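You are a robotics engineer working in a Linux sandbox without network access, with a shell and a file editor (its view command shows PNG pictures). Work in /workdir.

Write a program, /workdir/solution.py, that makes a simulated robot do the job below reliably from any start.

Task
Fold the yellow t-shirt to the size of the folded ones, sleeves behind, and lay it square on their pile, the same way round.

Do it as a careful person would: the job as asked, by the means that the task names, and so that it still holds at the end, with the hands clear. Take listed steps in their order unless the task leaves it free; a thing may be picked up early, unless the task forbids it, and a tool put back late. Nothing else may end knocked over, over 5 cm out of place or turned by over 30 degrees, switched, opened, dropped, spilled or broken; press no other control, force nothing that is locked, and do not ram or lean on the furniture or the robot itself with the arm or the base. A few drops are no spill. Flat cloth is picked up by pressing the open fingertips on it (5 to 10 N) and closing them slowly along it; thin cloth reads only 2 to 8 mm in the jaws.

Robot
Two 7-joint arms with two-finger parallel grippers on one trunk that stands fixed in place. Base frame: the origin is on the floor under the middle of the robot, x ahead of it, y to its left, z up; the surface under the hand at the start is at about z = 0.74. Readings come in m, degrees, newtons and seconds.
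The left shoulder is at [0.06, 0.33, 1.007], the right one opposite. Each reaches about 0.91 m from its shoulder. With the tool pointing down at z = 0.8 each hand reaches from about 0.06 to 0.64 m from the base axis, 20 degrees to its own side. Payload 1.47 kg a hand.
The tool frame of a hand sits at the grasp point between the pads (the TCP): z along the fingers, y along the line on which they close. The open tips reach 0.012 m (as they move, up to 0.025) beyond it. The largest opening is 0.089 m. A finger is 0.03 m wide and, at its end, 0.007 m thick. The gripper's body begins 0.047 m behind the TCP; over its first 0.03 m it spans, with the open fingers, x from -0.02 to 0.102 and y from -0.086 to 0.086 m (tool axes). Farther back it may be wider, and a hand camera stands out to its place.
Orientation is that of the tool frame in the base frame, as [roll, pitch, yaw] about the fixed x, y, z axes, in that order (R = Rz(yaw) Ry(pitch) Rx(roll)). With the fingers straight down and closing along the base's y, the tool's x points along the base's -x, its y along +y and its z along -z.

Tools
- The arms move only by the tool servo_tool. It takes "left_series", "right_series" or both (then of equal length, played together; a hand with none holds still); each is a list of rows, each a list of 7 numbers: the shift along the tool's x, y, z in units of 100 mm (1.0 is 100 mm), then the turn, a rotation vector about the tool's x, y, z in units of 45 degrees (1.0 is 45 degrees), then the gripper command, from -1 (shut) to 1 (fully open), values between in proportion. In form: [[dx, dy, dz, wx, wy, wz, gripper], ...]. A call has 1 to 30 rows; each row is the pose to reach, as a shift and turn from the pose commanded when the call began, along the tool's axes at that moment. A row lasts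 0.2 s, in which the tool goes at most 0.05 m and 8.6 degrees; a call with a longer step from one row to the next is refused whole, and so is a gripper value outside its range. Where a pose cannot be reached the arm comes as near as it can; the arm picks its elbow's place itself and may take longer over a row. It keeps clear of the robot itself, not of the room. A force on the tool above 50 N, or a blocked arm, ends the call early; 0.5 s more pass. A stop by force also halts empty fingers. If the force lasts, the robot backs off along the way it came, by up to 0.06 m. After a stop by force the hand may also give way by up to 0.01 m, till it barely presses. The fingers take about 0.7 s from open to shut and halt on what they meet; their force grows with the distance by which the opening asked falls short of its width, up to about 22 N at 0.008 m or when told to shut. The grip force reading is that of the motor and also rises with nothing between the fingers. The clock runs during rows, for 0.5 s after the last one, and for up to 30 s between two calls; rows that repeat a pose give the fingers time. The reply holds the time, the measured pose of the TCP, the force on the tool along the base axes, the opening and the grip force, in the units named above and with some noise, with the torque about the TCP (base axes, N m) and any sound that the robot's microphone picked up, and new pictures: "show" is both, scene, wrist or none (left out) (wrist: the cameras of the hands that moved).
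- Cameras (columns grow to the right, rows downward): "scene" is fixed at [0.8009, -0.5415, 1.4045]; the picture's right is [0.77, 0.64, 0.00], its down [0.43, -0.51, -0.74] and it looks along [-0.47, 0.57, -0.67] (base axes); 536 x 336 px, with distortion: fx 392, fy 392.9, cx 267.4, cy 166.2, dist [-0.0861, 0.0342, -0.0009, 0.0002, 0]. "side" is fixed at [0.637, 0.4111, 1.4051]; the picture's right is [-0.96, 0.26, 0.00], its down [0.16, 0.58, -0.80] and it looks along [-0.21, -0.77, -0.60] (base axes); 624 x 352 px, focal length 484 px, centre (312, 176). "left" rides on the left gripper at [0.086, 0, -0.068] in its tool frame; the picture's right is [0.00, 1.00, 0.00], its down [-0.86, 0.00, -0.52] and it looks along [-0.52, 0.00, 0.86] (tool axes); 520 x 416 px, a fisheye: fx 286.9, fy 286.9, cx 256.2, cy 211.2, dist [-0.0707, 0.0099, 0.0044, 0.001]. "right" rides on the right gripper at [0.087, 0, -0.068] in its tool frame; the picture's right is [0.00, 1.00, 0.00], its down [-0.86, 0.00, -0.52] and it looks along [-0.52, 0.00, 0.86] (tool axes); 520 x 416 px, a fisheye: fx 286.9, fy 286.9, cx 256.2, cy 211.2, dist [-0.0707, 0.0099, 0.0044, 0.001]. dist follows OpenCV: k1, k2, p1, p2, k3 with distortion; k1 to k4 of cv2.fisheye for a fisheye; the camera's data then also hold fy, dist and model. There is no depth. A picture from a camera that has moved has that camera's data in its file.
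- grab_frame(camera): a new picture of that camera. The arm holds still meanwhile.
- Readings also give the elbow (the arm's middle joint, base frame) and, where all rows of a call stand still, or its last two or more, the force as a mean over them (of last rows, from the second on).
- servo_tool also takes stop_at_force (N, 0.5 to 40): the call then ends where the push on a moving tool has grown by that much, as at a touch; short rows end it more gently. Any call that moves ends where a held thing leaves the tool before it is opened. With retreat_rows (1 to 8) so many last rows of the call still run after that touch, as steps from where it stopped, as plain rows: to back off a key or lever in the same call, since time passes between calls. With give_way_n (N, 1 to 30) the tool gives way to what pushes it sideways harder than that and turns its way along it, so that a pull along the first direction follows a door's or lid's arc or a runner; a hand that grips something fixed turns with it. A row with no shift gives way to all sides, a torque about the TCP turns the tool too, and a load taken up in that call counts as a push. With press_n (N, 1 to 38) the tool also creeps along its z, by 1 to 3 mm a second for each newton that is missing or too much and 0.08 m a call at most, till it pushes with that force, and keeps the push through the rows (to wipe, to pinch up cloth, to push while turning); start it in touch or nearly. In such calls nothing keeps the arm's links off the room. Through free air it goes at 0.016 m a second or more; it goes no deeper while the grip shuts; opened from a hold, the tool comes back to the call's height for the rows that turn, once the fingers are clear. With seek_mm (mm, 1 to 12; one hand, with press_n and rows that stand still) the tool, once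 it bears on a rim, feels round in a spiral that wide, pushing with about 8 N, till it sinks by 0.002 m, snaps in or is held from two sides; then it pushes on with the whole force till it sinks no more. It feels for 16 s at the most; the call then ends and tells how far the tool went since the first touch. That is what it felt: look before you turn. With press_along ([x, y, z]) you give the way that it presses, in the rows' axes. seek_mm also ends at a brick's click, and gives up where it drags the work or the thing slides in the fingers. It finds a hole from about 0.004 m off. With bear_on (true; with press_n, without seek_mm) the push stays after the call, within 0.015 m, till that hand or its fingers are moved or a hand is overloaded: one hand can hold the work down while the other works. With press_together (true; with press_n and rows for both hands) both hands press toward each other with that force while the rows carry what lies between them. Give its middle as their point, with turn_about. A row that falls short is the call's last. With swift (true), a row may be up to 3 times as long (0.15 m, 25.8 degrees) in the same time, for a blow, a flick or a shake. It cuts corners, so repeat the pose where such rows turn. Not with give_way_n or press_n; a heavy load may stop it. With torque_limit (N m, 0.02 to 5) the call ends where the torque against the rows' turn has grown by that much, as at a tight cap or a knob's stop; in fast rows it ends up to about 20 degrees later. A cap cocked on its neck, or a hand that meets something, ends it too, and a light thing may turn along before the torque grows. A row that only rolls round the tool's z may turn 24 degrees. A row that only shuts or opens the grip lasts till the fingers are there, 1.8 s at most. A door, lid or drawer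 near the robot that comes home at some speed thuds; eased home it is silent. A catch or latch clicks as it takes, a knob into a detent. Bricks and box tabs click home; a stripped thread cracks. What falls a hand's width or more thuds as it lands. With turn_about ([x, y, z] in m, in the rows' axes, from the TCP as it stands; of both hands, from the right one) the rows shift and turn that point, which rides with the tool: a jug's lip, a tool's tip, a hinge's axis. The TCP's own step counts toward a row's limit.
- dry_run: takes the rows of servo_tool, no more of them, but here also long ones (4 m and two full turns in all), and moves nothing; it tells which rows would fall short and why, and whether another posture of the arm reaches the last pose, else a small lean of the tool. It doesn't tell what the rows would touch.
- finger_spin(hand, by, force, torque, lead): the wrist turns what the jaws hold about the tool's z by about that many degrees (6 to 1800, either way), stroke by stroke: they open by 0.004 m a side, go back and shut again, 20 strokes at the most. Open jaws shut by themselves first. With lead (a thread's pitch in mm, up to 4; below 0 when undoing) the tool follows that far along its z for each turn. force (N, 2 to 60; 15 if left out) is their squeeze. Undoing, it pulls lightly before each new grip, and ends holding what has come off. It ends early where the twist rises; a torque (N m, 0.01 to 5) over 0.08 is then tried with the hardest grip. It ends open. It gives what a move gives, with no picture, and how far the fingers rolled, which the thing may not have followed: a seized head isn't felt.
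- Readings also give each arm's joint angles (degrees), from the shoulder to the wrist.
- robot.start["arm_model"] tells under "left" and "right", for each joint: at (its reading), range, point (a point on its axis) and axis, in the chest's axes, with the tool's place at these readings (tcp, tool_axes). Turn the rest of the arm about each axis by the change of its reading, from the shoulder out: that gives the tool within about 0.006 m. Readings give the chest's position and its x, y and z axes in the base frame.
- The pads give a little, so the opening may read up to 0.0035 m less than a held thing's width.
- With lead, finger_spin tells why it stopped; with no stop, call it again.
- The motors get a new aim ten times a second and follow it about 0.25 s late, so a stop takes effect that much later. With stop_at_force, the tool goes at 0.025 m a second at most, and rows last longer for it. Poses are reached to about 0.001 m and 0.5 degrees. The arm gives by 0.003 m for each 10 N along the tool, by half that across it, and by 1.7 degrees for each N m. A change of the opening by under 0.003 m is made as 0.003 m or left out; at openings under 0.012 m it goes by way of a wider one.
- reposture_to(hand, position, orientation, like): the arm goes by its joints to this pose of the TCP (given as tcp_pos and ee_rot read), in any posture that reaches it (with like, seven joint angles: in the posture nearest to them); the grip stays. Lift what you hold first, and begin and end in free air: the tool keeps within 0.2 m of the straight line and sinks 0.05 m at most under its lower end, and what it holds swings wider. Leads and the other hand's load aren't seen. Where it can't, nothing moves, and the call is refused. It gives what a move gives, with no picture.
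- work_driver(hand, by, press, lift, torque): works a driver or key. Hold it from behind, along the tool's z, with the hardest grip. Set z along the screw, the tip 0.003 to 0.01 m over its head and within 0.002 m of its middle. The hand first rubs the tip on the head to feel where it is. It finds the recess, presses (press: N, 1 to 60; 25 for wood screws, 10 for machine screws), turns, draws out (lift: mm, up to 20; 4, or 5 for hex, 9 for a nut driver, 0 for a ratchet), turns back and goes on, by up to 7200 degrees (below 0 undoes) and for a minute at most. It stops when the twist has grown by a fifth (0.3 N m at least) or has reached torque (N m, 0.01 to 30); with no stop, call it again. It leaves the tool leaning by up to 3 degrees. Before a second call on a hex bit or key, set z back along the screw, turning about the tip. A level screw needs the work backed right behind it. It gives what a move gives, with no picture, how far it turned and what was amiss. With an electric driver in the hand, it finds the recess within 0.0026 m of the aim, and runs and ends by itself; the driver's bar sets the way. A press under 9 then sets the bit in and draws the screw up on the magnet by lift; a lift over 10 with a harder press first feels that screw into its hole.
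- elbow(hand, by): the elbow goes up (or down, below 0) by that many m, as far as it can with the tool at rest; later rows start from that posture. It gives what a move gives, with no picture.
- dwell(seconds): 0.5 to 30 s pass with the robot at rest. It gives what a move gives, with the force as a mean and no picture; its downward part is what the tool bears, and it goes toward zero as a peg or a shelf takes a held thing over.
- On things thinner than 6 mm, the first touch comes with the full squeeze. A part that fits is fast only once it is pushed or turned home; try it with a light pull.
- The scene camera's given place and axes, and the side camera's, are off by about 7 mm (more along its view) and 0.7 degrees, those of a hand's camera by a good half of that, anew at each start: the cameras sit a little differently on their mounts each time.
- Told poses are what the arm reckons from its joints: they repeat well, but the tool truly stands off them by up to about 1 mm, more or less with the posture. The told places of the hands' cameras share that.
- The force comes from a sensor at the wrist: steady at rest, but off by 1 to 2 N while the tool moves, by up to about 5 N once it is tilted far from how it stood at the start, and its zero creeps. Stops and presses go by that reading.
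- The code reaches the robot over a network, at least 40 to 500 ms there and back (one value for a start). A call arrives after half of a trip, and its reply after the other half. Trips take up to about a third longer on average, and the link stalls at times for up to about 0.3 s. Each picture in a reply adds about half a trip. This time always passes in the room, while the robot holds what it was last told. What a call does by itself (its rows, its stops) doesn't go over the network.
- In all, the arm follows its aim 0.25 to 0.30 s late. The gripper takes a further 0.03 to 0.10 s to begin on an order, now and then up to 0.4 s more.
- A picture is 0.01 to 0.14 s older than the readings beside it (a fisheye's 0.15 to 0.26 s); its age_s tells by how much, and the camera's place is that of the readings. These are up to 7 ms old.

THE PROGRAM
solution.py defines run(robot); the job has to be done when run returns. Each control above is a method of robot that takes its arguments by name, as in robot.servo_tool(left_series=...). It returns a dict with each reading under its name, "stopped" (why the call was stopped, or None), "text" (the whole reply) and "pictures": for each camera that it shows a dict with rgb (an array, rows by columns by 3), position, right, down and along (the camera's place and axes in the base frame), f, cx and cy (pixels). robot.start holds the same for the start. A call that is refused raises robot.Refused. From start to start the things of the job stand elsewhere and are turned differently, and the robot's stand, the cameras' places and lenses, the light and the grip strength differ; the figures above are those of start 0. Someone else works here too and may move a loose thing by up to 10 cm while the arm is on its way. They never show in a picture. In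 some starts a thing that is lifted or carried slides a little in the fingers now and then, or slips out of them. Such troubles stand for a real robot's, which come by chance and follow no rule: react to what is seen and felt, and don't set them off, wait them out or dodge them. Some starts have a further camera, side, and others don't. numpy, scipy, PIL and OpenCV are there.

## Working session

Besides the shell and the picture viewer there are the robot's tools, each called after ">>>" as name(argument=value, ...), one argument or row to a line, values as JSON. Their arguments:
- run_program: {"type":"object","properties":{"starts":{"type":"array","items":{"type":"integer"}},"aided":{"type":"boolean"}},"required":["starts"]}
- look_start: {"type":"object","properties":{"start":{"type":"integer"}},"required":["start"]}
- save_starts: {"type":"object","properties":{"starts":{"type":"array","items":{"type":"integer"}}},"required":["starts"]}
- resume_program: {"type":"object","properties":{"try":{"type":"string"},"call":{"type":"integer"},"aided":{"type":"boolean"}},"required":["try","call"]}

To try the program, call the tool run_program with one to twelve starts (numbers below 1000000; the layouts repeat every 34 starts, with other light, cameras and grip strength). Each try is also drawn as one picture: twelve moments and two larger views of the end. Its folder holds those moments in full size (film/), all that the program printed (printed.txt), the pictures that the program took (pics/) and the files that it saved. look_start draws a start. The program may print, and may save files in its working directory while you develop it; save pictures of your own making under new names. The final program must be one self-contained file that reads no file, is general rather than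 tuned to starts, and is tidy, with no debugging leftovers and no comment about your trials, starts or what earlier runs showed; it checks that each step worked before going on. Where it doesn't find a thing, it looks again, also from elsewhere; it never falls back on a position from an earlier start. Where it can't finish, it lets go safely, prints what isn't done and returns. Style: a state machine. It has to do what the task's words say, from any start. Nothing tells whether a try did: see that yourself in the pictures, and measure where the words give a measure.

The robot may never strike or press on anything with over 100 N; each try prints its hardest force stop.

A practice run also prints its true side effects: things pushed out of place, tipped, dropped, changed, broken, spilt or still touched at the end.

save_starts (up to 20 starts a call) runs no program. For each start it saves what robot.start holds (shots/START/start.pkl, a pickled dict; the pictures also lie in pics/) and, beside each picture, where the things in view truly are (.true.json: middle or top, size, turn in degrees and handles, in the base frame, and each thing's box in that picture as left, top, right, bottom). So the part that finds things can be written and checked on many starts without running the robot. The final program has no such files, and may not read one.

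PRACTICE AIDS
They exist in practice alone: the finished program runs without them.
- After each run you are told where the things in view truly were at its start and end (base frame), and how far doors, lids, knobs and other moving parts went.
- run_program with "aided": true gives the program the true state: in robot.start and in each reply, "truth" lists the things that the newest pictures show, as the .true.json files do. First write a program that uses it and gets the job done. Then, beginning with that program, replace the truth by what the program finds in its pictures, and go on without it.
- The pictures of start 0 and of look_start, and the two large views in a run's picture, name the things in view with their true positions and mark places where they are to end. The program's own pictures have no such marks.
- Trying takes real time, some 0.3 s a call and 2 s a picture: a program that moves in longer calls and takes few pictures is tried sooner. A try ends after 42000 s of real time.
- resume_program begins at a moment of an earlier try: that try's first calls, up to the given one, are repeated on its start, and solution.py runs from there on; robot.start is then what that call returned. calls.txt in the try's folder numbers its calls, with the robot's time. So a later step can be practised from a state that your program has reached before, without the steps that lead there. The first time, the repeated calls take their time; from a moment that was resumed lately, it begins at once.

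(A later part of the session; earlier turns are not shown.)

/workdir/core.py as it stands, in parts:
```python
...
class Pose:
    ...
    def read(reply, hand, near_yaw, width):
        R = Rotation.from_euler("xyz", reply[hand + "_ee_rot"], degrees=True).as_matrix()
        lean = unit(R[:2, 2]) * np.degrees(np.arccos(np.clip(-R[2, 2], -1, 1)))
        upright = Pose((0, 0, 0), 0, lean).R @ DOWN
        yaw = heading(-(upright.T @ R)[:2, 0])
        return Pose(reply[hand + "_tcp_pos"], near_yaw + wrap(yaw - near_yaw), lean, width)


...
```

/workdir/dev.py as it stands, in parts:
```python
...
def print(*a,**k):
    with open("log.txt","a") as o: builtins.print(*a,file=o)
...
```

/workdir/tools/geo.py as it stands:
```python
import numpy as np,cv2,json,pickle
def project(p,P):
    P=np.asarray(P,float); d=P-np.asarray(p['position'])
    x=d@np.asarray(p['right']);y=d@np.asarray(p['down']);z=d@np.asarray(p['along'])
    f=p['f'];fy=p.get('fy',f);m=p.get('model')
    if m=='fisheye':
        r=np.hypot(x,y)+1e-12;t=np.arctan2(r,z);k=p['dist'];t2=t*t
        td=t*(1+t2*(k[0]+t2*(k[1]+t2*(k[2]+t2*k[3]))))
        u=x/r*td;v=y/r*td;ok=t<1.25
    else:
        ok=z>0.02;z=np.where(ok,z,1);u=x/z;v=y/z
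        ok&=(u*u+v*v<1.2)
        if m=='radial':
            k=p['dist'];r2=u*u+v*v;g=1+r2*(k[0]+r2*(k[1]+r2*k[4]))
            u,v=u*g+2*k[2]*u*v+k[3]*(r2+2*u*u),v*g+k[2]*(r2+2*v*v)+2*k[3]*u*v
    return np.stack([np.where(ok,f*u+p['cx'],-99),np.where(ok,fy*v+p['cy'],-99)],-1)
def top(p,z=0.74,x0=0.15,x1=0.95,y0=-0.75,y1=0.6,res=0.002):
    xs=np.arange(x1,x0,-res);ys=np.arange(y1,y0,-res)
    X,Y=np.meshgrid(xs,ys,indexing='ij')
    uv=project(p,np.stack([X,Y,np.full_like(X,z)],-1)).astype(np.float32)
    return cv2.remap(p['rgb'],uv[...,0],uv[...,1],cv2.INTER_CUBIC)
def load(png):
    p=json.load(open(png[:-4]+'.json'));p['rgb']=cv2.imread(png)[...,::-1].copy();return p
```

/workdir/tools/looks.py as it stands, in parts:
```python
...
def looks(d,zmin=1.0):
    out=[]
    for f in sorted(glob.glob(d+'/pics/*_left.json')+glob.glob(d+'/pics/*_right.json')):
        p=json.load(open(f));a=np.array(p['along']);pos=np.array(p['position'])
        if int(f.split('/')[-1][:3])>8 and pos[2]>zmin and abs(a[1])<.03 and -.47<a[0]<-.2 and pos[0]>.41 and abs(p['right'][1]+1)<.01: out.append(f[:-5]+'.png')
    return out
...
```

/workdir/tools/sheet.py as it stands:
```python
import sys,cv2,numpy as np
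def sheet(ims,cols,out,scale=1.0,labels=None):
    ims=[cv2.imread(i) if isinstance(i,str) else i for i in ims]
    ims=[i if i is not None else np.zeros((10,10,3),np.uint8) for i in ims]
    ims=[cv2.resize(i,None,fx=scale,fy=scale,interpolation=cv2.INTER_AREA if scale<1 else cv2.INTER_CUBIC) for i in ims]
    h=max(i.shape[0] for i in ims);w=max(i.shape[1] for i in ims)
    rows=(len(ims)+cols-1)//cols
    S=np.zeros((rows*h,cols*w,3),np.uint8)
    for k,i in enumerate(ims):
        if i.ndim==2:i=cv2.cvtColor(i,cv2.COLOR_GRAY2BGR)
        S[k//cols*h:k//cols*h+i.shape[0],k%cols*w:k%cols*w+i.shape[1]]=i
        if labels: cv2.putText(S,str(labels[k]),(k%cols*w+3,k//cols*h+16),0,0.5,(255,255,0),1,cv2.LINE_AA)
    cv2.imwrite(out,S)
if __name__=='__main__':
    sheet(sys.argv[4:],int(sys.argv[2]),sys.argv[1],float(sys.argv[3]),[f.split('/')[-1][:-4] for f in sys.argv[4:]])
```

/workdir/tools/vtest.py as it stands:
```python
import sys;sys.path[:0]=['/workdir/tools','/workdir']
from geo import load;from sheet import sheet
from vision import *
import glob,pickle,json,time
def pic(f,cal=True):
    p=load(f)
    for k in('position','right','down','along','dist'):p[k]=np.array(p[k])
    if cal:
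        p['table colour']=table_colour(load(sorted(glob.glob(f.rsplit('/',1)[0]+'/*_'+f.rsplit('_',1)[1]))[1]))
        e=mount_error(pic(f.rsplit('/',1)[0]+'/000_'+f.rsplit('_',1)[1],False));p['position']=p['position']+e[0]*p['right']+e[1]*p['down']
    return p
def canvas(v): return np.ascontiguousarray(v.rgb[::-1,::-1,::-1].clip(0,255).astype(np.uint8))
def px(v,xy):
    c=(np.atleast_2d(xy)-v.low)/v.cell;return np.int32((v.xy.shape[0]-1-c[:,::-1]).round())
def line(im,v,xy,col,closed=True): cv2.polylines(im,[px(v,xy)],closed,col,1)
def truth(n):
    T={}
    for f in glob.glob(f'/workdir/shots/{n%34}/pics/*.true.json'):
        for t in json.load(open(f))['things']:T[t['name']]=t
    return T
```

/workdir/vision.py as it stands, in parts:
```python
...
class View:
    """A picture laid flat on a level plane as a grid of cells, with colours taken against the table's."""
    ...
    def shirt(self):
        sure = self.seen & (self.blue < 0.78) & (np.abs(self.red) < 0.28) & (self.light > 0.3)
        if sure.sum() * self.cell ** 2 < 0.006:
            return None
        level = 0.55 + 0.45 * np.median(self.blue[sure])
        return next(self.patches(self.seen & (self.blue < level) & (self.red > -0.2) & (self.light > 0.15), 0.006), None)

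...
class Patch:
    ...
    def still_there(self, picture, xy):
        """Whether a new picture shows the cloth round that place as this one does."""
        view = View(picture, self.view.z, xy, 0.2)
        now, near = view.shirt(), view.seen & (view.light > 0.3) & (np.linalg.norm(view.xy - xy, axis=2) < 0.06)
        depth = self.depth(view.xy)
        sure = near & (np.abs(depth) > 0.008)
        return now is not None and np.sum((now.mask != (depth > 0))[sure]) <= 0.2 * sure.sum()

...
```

View /workdir/v/a.png

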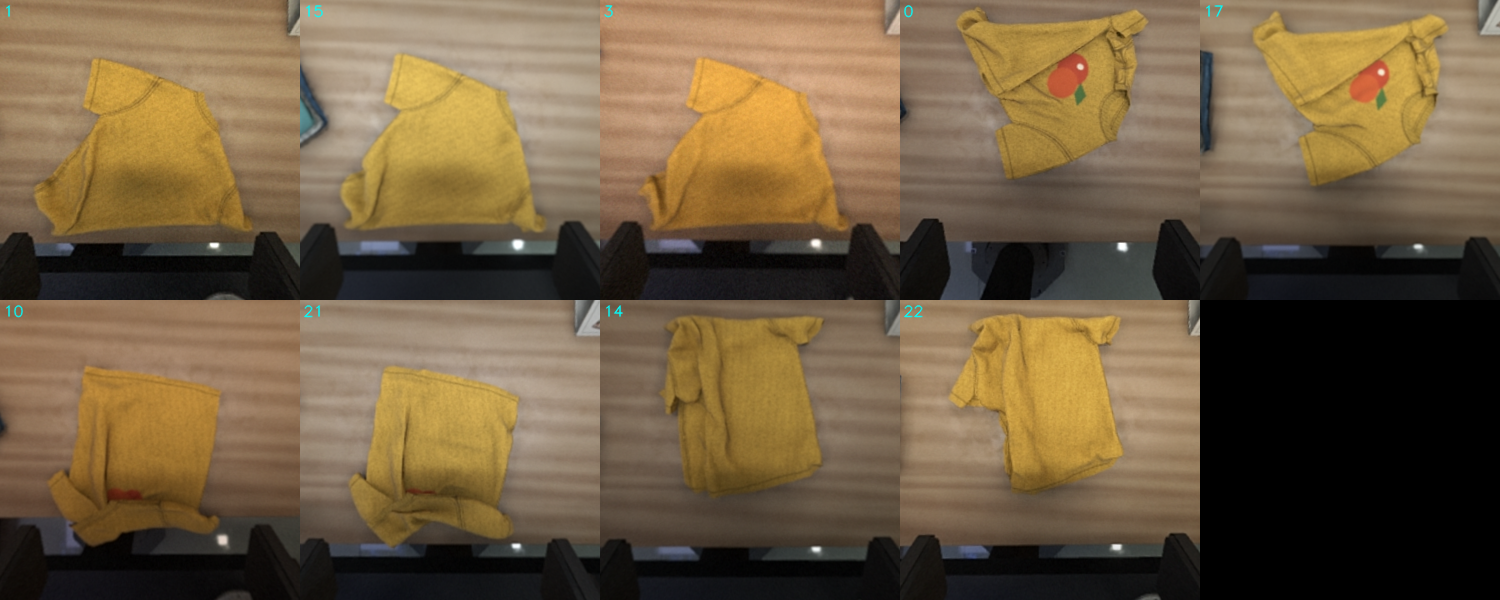

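```bash
cd /workdir
grep -A9 "STATE fold_hem" runs/008_start33/log.txt | cut -c1-170; ls runs/008_start33/pics | grep png | sed -n '62,90p' | tr '\n' ' '; ls runs/008_start14/pics | grep png | sed -n '64,100p' | tr '\n' ' '
python3 - <<'E'
import glob,re
for d in sorted(glob.glob('/workdir/runs/00[78]_start*')):
    L=open(d+'/log.txt').read().split('\n');st='';out=[];prev={}
    for l in L:
        if l.startswith('STATE'):st=l.split()[1]
        m=re.findall(r'([lr])\(([^)]*)\) w([\d.]+) F\(([^)]*)\)',l)
        ev=[]
        for h,p,w,F in m:
            w=float(w);F=float(F.split(',')[2])
            if h in prev and prev[h][0]>20 and w<15: ev.append(f'{h}{w:.1f}/{prev[h][1]:.0f},{F:.0f}')
            prev[h]=(w,F)
        if ev: out.append({'spread':'S','lay_by_hem':'H','fold_side':'f','fold_hem':'FH','carry':'C'}.get(st,st)+':'+' '.join(ev))
    print(d[-11:].strip('/'),' | '.join(out[:9]))
E
```

```text
STATE fold_hem
fold 25 {'left': ([0.362, 0.089], 269, [4.0, -10.0], [0.773, 0.082]), 'right': ([0.358, -0.075], -271, [4.0, 10.0], [0.77, -0.082])}
#55 [119.5|2805] l(0.341,0.094,0.867) w40.0 F(-0.3,0.1,0.3) r(0.337,-0.079,0.867) w40.3 F(0.7,0.0,0.3)
#56 [121.6|2838] l(0.341,0.093,0.768) w40.0 F(0.2,1.1,1.9) r(0.338,-0.078,0.768) w40.8 F(0.3,-1.0,5.9)
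#57 [124.1|2938] l(0.360,0.092,0.769) w2.3 F(-1.1,0.5,9.0) r(0.358,-0.077,0.770) w3.9 F(-3.0,-0.2,15.1)
#58 [129.0|3112] l(0.771,0.091,0.790) w2.3 F(0.0,-0.6,-0.3) r(0.768,-0.091,0.789) w3.6 F(0.4,-0.3,0.3)
#59 [131.7|3168] l(0.804,0.092,0.894) w24.4 F(0.3,0.0,0.0) r(0.801,-0.094,0.894) w24.7 F(0.4,0.1,0.5)
STATE carry
#60 [135.2|3182] l(0.602,0.478,1.135) w88.9 F(0.5,0.2,-0.4) r(0.269,-0.498,1.129) w88.4 F(0.5,0.0,0.3)
#61 [137.1|3189] l(0.601,0.299,1.133) w88.9 F(0.5,0.2,0.1)
079_left.png 081_left.png 081_right.png 083_left.png 083_right.png 084_left.png 087_left.png 089_left.png 089_scene.png 090_left.png 090_scene.png 091_left.png 091_scene.png 093_left.png 094_left.png 094_scene.png 068_left.png 068_right.png 071_left.png 071_right.png 073_left.png 073_right.png 074_left.png 074_right.png 076_left.png 076_right.png 080_left.png 080_right.png 081_left.png 083_left.png 085_left.png 086_left.png 088_left.png 091_left.png 091_scene.png 092_left.png 092_scene.png 093_left.png 093_scene.png 095_left.png 096_left.png 096_scene.png 007_start0 
007_start1 S:l6.3/6,6 r4.8/7,8 | H:l2.7/3,7 r3.6/5,8 | H:l6.1/3,9 r4.4/2,15 | H:l3.6/3,7 r4.4/2,9 | H:l3.2/7,8 r2.7/7,10 | H:l3.2/4,10 r4.8/11,16 | H:l3.2/4,10 r4.0/7,12 | H:l4.8/2,14 r4.0/7,8
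007_start14 S:l5.3/6,4 r6.5/6,6 | H:l2.7/3,5 r4.6/3,8 | H:l3.4/4,10 r4.9/7,15 | H:l3.4/10,13 r3.0/3,16 | H:l3.4/11,12 r4.6/4,11 | H:r4.2/6,2 | H:l4.2/7,14 r3.4/6,10 | H:l2.3/7,3 r3.0/5,2
007_start17 S:l6.4/9,10 r6.4/5,7 | H:l3.3/3,7 r2.0/4,8 | H:l4.4/2,10 r2.0/3,8 | H:l3.5/3,8 r4.8/4,7 | H:l13.2/4,3 r13.2/5,0 | H:l1.5/12,2 r2.9/4,1 | H:l3.5/5,10 r3.5/7,11 | H:l13.6/3,1 r13.6/7,0
007_start20 S:l6.5/7,6 r6.0/5,5 | S:l6.0/7,7 r4.8/3,6 | H:l2.4/3,5 r4.1/6,10 | H:l3.2/3,6 r3.2/9,12 | H:l4.8/5,9 r4.8/8,16 | H:l2.7/3,12 r3.2/7,13 | H:l4.1/6,12 r4.1/5,12 | H:l5.6/5,10 r3.6/6,11 | H:l3.2/7,8 r3.2/8,11
007_start23 S:l6.1/7,8 r6.4/6,8 | H:l4.3/3,7 r4.9/3,10 | H:r4.3/3,10 | H:l0.0/19,0 | S:l4.1/4,9 r4.9/3,6
007_start26 
007_start27 
007_start30 
007_start31 S:l5.3/6,5 r3.9/6,7 | H:l0.0/4,5 r3.9/3,6 | H:l1.7/3,4 r3.9/5,8 | H:l0.0/3,4 r3.6/4,8 | H:l2.0/6,6 r3.6/4,8 | H:l3.1/6,6 r4.8/4,8 | H:l4.8/6,9 r4.8/6,11
007_start33 S:l6.0/9,8 r6.0/4,5 | H:l4.7/3,5 r4.4/3,6 | H:l7.5/5,13 r3.6/3,10 | H:l3.6/4,12 r2.3/3,7 | H:l5.2/7,9 r5.2/7,11 | H:r3.9/7,4 | H:l3.9/4,12 r4.4/8,10 | H:l2.9/8,12 r3.6/7,10
007_start6 
008_start0 S:l6.0/5,5 r6.8/4,4 | S:l5.3/3,4 r7.1/3,0 | S:l4.8/4,4 r7.1/5,7 | H:l3.6/4,6 r3.2/5,7 | H:l3.2/3,6 r4.4/4,6 | H:l4.1/3,7 r4.4/5,9
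008_start1 S:l6.3/7,6 r6.3/5,6 | H:l4.4/4,7 r3.2/4,6 | H:l5.3/7,12 r4.4/6,10 | H:l6.3/2,12 r6.3/6,13 | f:l2.7/4,5 r3.2/6,7 | f:l3.6/5,8 | f:l0.0/5,8 | f:l4.4/2,5 r3.2/5,7 | FH:l4.4/3,6 r3.2/4,9
008_start14 S:l6.5/5,4 r8.0/6,5 | H:l2.3/3,6 r2.7/2,10 | f:l2.3/3,5 r4.6/3,5 | f:l2.3/3,3 r4.2/3,4 | FH:l1.9/6,5 r2.7/7,12 | FH:l1.9/5,8 r4.2/6,11 | FH:l2.3/5,5 r4.6/2,10 | C:l7.6/5,11
008_start17 S:l7.7/8,8 r7.7/6,5 | S:l4.8/4,7 r4.4/5,5 | H:l2.4/5,7 r3.5/7,12 | H:l2.4/5,10 r4.4/3,7 | H:l4.8/4,8 r5.3/4,8 | H:l2.9/4,8 r4.4/4,8 | H:l4.0/4,6 r4.4/4,8
008_start20 S:l4.8/7,8 r4.8/6,6 | S:l4.1/4,11 r4.8/3,6 | H:l2.4/4,4 r4.4/2,7 | H:l2.7/3,7 r2.4/9,10 | H:l3.2/3,6 r2.4/5,6 | H:l6.0/4,8 r2.7/5,10 | H:l5.6/3,7 r2.7/5,11
008_start23 S:l5.5/8,8 r5.5/8,7 | H:l4.3/4,7 r3.2/4,7 | H:l4.9/6,12 r4.1/6,10 | H:l3.5/6,10 r3.2/5,11 | H:l3.5/5,10 r3.5/5,11 | H:l3.2/5,10 r4.1/6,10 | H:l4.1/5,10 r4.1/6,10 | H:l4.1/4,10 r4.3/4,10
008_start26 S:l4.4/4,4 r4.4/3,6 | S:l5.6/6,5 r4.1/4,4
008_start27 S:l7.3/7,7 r7.7/5,6 | S:l6.4/5,6 r4.0/4,4
008_start30 S:l4.7/4,5 r5.5/4,6 | H:l4.0/4,5 r3.2/2,6 | H:l3.2/3,9 r4.0/5,12 | f:l3.5/5,6 r3.2/2,8 | f:l0.0/3,4 r2.7/3,5 | f:l0.8/2,5 r3.5/2,8 | f:l0.0/4,4 r2.7/3,4 | f:l0.0/3,5 r3.5/2,6 | f:l0.0/5,6 r2.7/5,6
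008_start31 S:l5.6/5,6 r5.6/5,6 | H:l3.9/2,7 r3.1/4,8 | H:l2.0/5,9 r3.1/6,10 | H:l2.8/4,9 r3.9/6,9 | H:l2.8/3,8 r3.6/6,10 | H:l2.5/4,8 r3.9/4,10 | H:l2.5/5,8 r3.9/5,9
008_start33 S:l4.7/7,7 r4.7/4,6 | H:l2.9/4,6 r4.4/5,7 | f:l3.1/3,6 | f:r3.9/6,8 | f:l0.0/6,8 | f:r2.3/8,13 | FH:l2.3/2,9 r3.9/6,15 | C:l6.0/3,9
008_start6 S:l7.5/6,7 r6.5/5,5 | H:l3.1/3,4 r2.9/3,5 | H:l7.5/3,10 r2.9/2,12 | f:l2.3/4,5 r5.2/5,6 | f:r0.0/3,5 | f:r0.0/3,5
```

```bash
cd /workdir && ls runs/008_start33/pics | grep png | sed -n '54,62p' | tr '\n' ' '; python3 - <<'E'
import sys,glob,cv2;sys.path[:0]=['/workdir/tools']
from sheet import sheet
fs=sorted(glob.glob('/workdir/runs/008_start33/pics/07[2-5]*.png'))[-4:]+sorted(glob.glob('/workdir/runs/008_start14/pics/07[46]*.png'))
sheet([cv2.imread(f)[130:370,130:390] for f in fs],4,'/workdir/v/a.png',1.45,[f[-22:-4] for f in fs])
E
```

```text
071_left.png 071_right.png 072_left.png 072_right.png 074_left.png 074_right.png 078_left.png 078_right.png 079_left.png 
```

View /workdir/v/a.png

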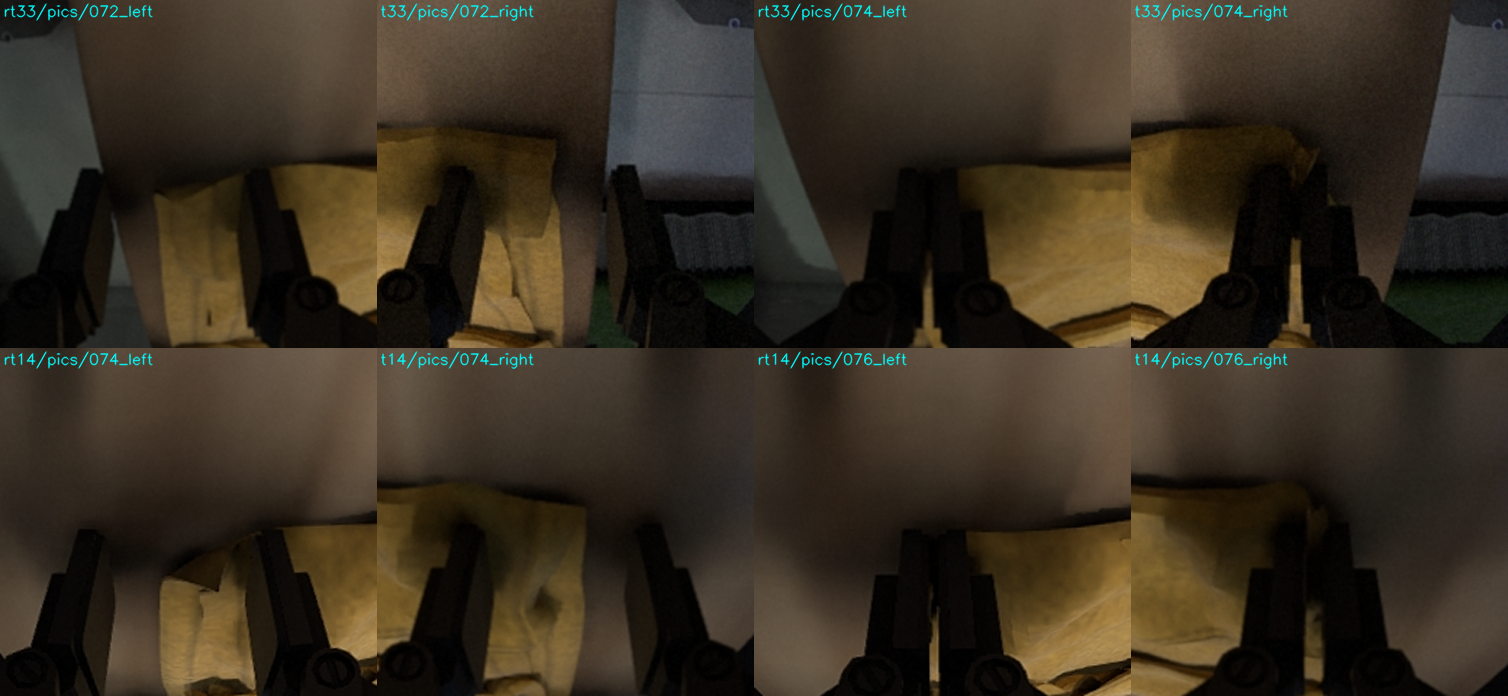

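```bash
cd /workdir && python3 - <<'E'
import pickle
s=pickle.load(open('shots/0/start.pkl','rb'))
print(s.keys())
for h in('left','right'): print(h,[(j['range']) for j in s['arm_model'][h]['joints']] if 'joints' in s['arm_model'][h] else s['arm_model'][h])
E
for n in 0 1 6; do echo == $n; grep -B2 -m2 "did not arrive" runs/008_start$n/log.txt | cut -c1-420; done; grep -h "dry:" runs/008_start*/log.txt | sed -E 's/^#[0-9]+ //; s/[0-9.]+/N/g' | cut -c1-260 | sort | uniq -c | sort -rn | head -12; grep -B3 -m1 "has been moved" runs/008_start26/log.txt | cut -c1-250
```

```text
dict_keys(['stopped', 'text', 'clock', 'left_tcp_pos', 'left_ee_rot', 'left_contact_force', 'left_torque', 'left_grip_width', 'left_grasp_force', 'left_joint angles', 'left_elbow', 'right_tcp_pos', 'right_ee_rot', 'right_contact_force', 'right_torque', 'right_grip_width', 'right_grasp_force', 'right_joint angles', 'right_elbow', 'chest position', 'chest axes', 'pictures', 'arm_model'])
left {'at': [39.94, -11.81, -1.05, 112.74, -0.23, 79.06, -141.02], 'range': [[-175.0, 175.0], [-116.0, 118.0], [-175.0, 175.0], [-3.0, 181.0], [-175.0, 175.0], [-95.0, 178.0], [-175.0, 175.0]], 'point': [[0.06, 0.33, 0.0], [0.06, 0.33, 0.0], [0.014, 0.3685, 0.2868], [0.0541, 0.3362, 0.2975], [0.3272, 0.1158, 0.3087], [0.3272, 0.1158, 0.3087], [0.3863, 0.068, 0.2117]], 'axis': [[0.0, 0.0, -1.0], [0.642, 0.7667, 0.0], [0.1569, -0.1313, -0.9788], [0.6281, 0.7781, -0.0038], [-0.7636, 0.6172, 0.1897], [0.6287, 0.7777, 0.0002], [-0.0002, 0.0, 1.0]], 'slides': [False, False, False, False, False, False, False], 'tcp': [0.3863, 0.0681, 0.0619], 'tool_axes': [[-1.0, -0.0005, -0.0002], [-0.0005, 1.0, 0.0], [0.0002, 0.0, -1.0]]}
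right {'at': [73.32, -44.93, -40.68, 124.95, -27.39, 91.78, -138.96], 'range': [[-175.0, 175.0], [-116.0, 118.0], [-175.0, 175.0], [-3.0, 181.0], [-175.0, 175.0], [-95.0, 178.0], [-175.0, 175.0]], 'point': [[0.06, -0.33, 0.0], [0.06, -0.33, 0.0], [0.0006, -0.5282, 0.2074], [0.0415, -0.511, 0.2356], [0.3215, -0.3149, 0.3157], [0.3215, -0.3149, 0.3157], [0.379, -0.2648, 0.2189]], 'axis': [[0.0, 0.0, 1.0], [-0.9579, 0.2869, 0.0], [-0.2027, -0.6765, 0.708], [-0.5941, 0.6597, 0.4603], [0.7542, 0.6558, 0.0334], [-0.6562, 0.7546, 0.0006], [0.0014, 0.002, -1.0]], 'slides': [False, False, False, False, False, False, False], 'tcp': [0.3792, -0.2645, 0.0691], 'tool_axes': [[-1.0, 0.0005, -0.0014], [0.0005, 1.0, 0.002], [0.0014, 0.002, -1.0]]}
== 0
#44 [109.0|3099] l(0.425,-0.335,0.780) w3.2 F(1.1,-0.8,-0.1) r(0.718,-0.392,0.779) w2.7 F(-1.4,0.1,0.3)
#45 [110.7|3137] l(0.385,-0.327,0.825) w30.4 F(-0.1,-0.4,-0.7) r(0.757,-0.398,0.847) w29.9 F(-0.5,-0.1,-0.3) left hand out of reach, approached as far as the arm can: row 4 (row 4: the arm would meet the other arm; short by 0.024 m and 0.0 degrees)
TROUBLE lay_by_hem: a hand did not arrive
== 1
#59 [131.6|3426] l(0.632,-0.003,0.778) w3.2 F(0.2,0.3,0.2)
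#60 [132.9|3475] l(0.631,-0.033,0.797) w25.2 F(-0.3,-0.4,-0.1) left hand out of reach, approached as far as the arm can: row 3 (row 3: joint 1 at its end (1 is at the shoulder); short by 0.019 m and 0.0 degrees)
TROUBLE fold_side: a hand did not arrive
== 6
#108 [147.7|3392] l(0.400,-0.197,0.864) w32.8 F(-0.2,-0.4,0.2) r(0.699,-0.253,0.866) w32.8 F(0.1,-0.1,0.4)
#109 [149.9|3427] l(0.403,-0.195,0.778) w32.8 F(-0.4,-0.2,0.0) r(0.700,-0.254,0.820) w32.8 F(0.1,0.7,0.4) right hand out of reach, approached as far as the arm can: row 2 (row 2: joint 3, 7 at its end (1 is at the shoulder); short by 0.045 m and 2.0 degrees)
TROUBLE fold_side: a hand did not arrive
--
#128 [166.7|3548] l(0.399,-0.196,0.864) w32.8 F(-0.3,-0.2,0.0) r(0.701,-0.252,0.866) w32.8 F(0.0,0.5,0.3)
#129 [169.0|3576] l(0.399,-0.196,0.778) w32.8 F(-0.4,-0.3,0.1) r(0.699,-0.252,0.798) w32.8 F(0.2,0.3,0.0) right hand out of reach, approached as far as the arm can: row 2 (row 2: joint 3, 7 at its end (1 is at the shoulder); short by 0.023 m and 2.0 degrees)
TROUBLE fold_side: a hand did not arrive
     28 dry: left hand would fall short: row N, N, N, N, N, N, N, N, N, N (row N: the arm would meet the other arm; short by N m and N degrees; another posture of the arm reaches the last pose)
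     20 dry: left hand would fall short: row N, N, N, N, N, N, N, N (row N: the arm would meet the other arm; short by N m and N degrees; another posture of the arm reaches the last pose)
     20 dry: left hand would fall short: row N, N (row N: the arm would meet the other arm; short by N m and N degrees; another posture of the arm reaches the last pose)
     18 dry: left hand would fall short: row N (row N: the arm would meet the other arm; short by N m and N degrees; another posture of the arm reaches the last pose)
     15 dry: left hand would fall short: row N, N, N, N, N, N, N, N, N, N (row N: joint N at its end (N is at the shoulder); short by N m and N degrees; another posture of the arm reaches the last pose)
     10 dry: left hand would fall short: row N, N, N, N, N, N, N, N (row N: joint N at its end (N is at the shoulder); short by N m and N degrees; another posture of the arm reaches the last pose)
      3 dry: right hand would fall short: row N, N, N, N, N (row N: the arm would meet the other arm; short by N m and N degrees; another posture of the arm reaches the last pose)
      2 dry: right hand would fall short: row N (row N: joint N, N at its end (N is at the shoulder); short by N m and N degrees; another posture of the arm reaches the last pose)
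      2 dry: left hand would fall short: row N, N, N, N, N, N, N, N, N, N (row N: joint N, N at its end (N is at the shoulder); short by N m and N degrees; another posture of the arm reaches the last pose)
      1 dry: right hand would fall short: row N, N, N, N, N, N (row N: joint N, N at its end (N is at the shoulder); short by N m and N degrees; another posture of the arm reaches the last pose)
      1 dry: left hand would fall short: row N, N, N, N, N, N, N, N, N (row N: joint N at its end (N is at the shoulder); short by N m and N degrees; another posture of the arm reaches the last pose)
      1 dry: left hand would fall short: row N, N, N, N, N (row N: joint N at its end (N is at the shoulder); short by N m and N degrees; another posture of the arm reaches the last pose)
STATE lay_by_hem
lay [ 0.365 -0.25 ] 0.0 0.435 {'left': ([0.576, -0.343], 122, 180, [16.0, -32.0]), 'right': ([0.357, -0.478], -238, -180, [3.0, 2.0])}
#28 [71.9|1832] l(0.581,-0.323,0.870) w34.8 F(0.1,0.2,0.1) r(0.340,-0.488,0.865) w34.3 F(0.1,0.2,0.0)
TROUBLE lay_by_hem: the shirt has been moved
```

```bash
cd /workdir && python3 - <<'E'
import sys;sys.path[:0]=['/workdir/tools','/workdir']
from vtest import *
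import re
ims=[];lab=[]
for n in (26,27):
    d=f'/workdir/runs/008_start{n}';L=open(d+'/log.txt').read().split('\n')
    i=[k for k,l in enumerate(L) if 'has been moved' in l][0];print(*L[i-5:i],sep='\n')
    spots=eval(L[i-2][L[i-2].index('{'):])
    from looks import looks
    lk=looks(d)[2];fs=sorted(glob.glob(d+'/pics/*_left.png')+glob.glob(d+'/pics/*_right.png'));nx=fs[fs.index(lk)+1:][:3];print(lk[-14:],[f[-14:] for f in nx])
    p=pic(lk);c=View(p,.744,p['position'][:2]).shirt();im=canvas(c.view);line(im,c.view,c.outline,(255,0,0));ims.append(im);lab.append(n)
    for f in nx:
        h='left' if 'left' in f else 'right';q=pic(f)
        if q['position'][2]>1.05: continue
        s=np.array(spots[h][0]);v=View(q,.744,s,.2,.001);im=canvas(v);im[~v.seen[::-1,::-1]]//=3;line(im,v,c.outline,(255,0,0));w=v.shirt()
        if w: line(im,v,w.outline,(0,0,255))
        ims.append(im);lab.append(f'{h} {c.still_there(q,s)}')
sheet(ims,3,'/workdir/v/a.png',1.0,lab)
E
```

```text
#26 [68.4|1816] r(0.369,-0.237,1.217) w88.4 F(0.3,0.7,0.3)
assess fit 0.57 [ 0.474 -0.42 ] 119 print True hem (array([ 0.473, -0.425]), -238) area 0.0873
STATE lay_by_hem
lay [ 0.365 -0.25 ] 0.0 0.435 {'left': ([0.576, -0.343], 122, 180, [16.0, -32.0]), 'right': ([0.357, -0.478], -238, -180, [3.0, 2.0])}
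#28 [71.9|1832] l(0.581,-0.323,0.870) w34.8 F(0.1,0.2,0.1) r(0.340,-0.488,0.865) w34.3 F(0.1,0.2,0.0)
/033_right.png ['/034_right.png', 's/037_left.png', '/037_right.png']
#26 [69.7|2065] r(0.417,-0.208,1.217) w88.9 F(-0.4,0.3,-0.2)
assess fit 0.55 [ 0.506 -0.382] 118 print True hem (array([ 0.513, -0.382]), -238) area 0.0784
STATE lay_by_hem
lay [ 0.417 -0.14 ] 0.0 0.435 {'left': ([0.613, -0.303], 122, 180, [16.0, -32.0]), 'right': ([0.404, -0.43], -238, -180, [3.0, 2.0])}
#28 [73.2|2078] l(0.623,-0.280,0.870) w34.8 F(1.0,0.3,0.7) r(0.389,-0.440,0.865) w35.6 F(-0.2,0.1,0.0)
/033_right.png ['/034_right.png', 's/037_left.png', '/037_right.png']
```

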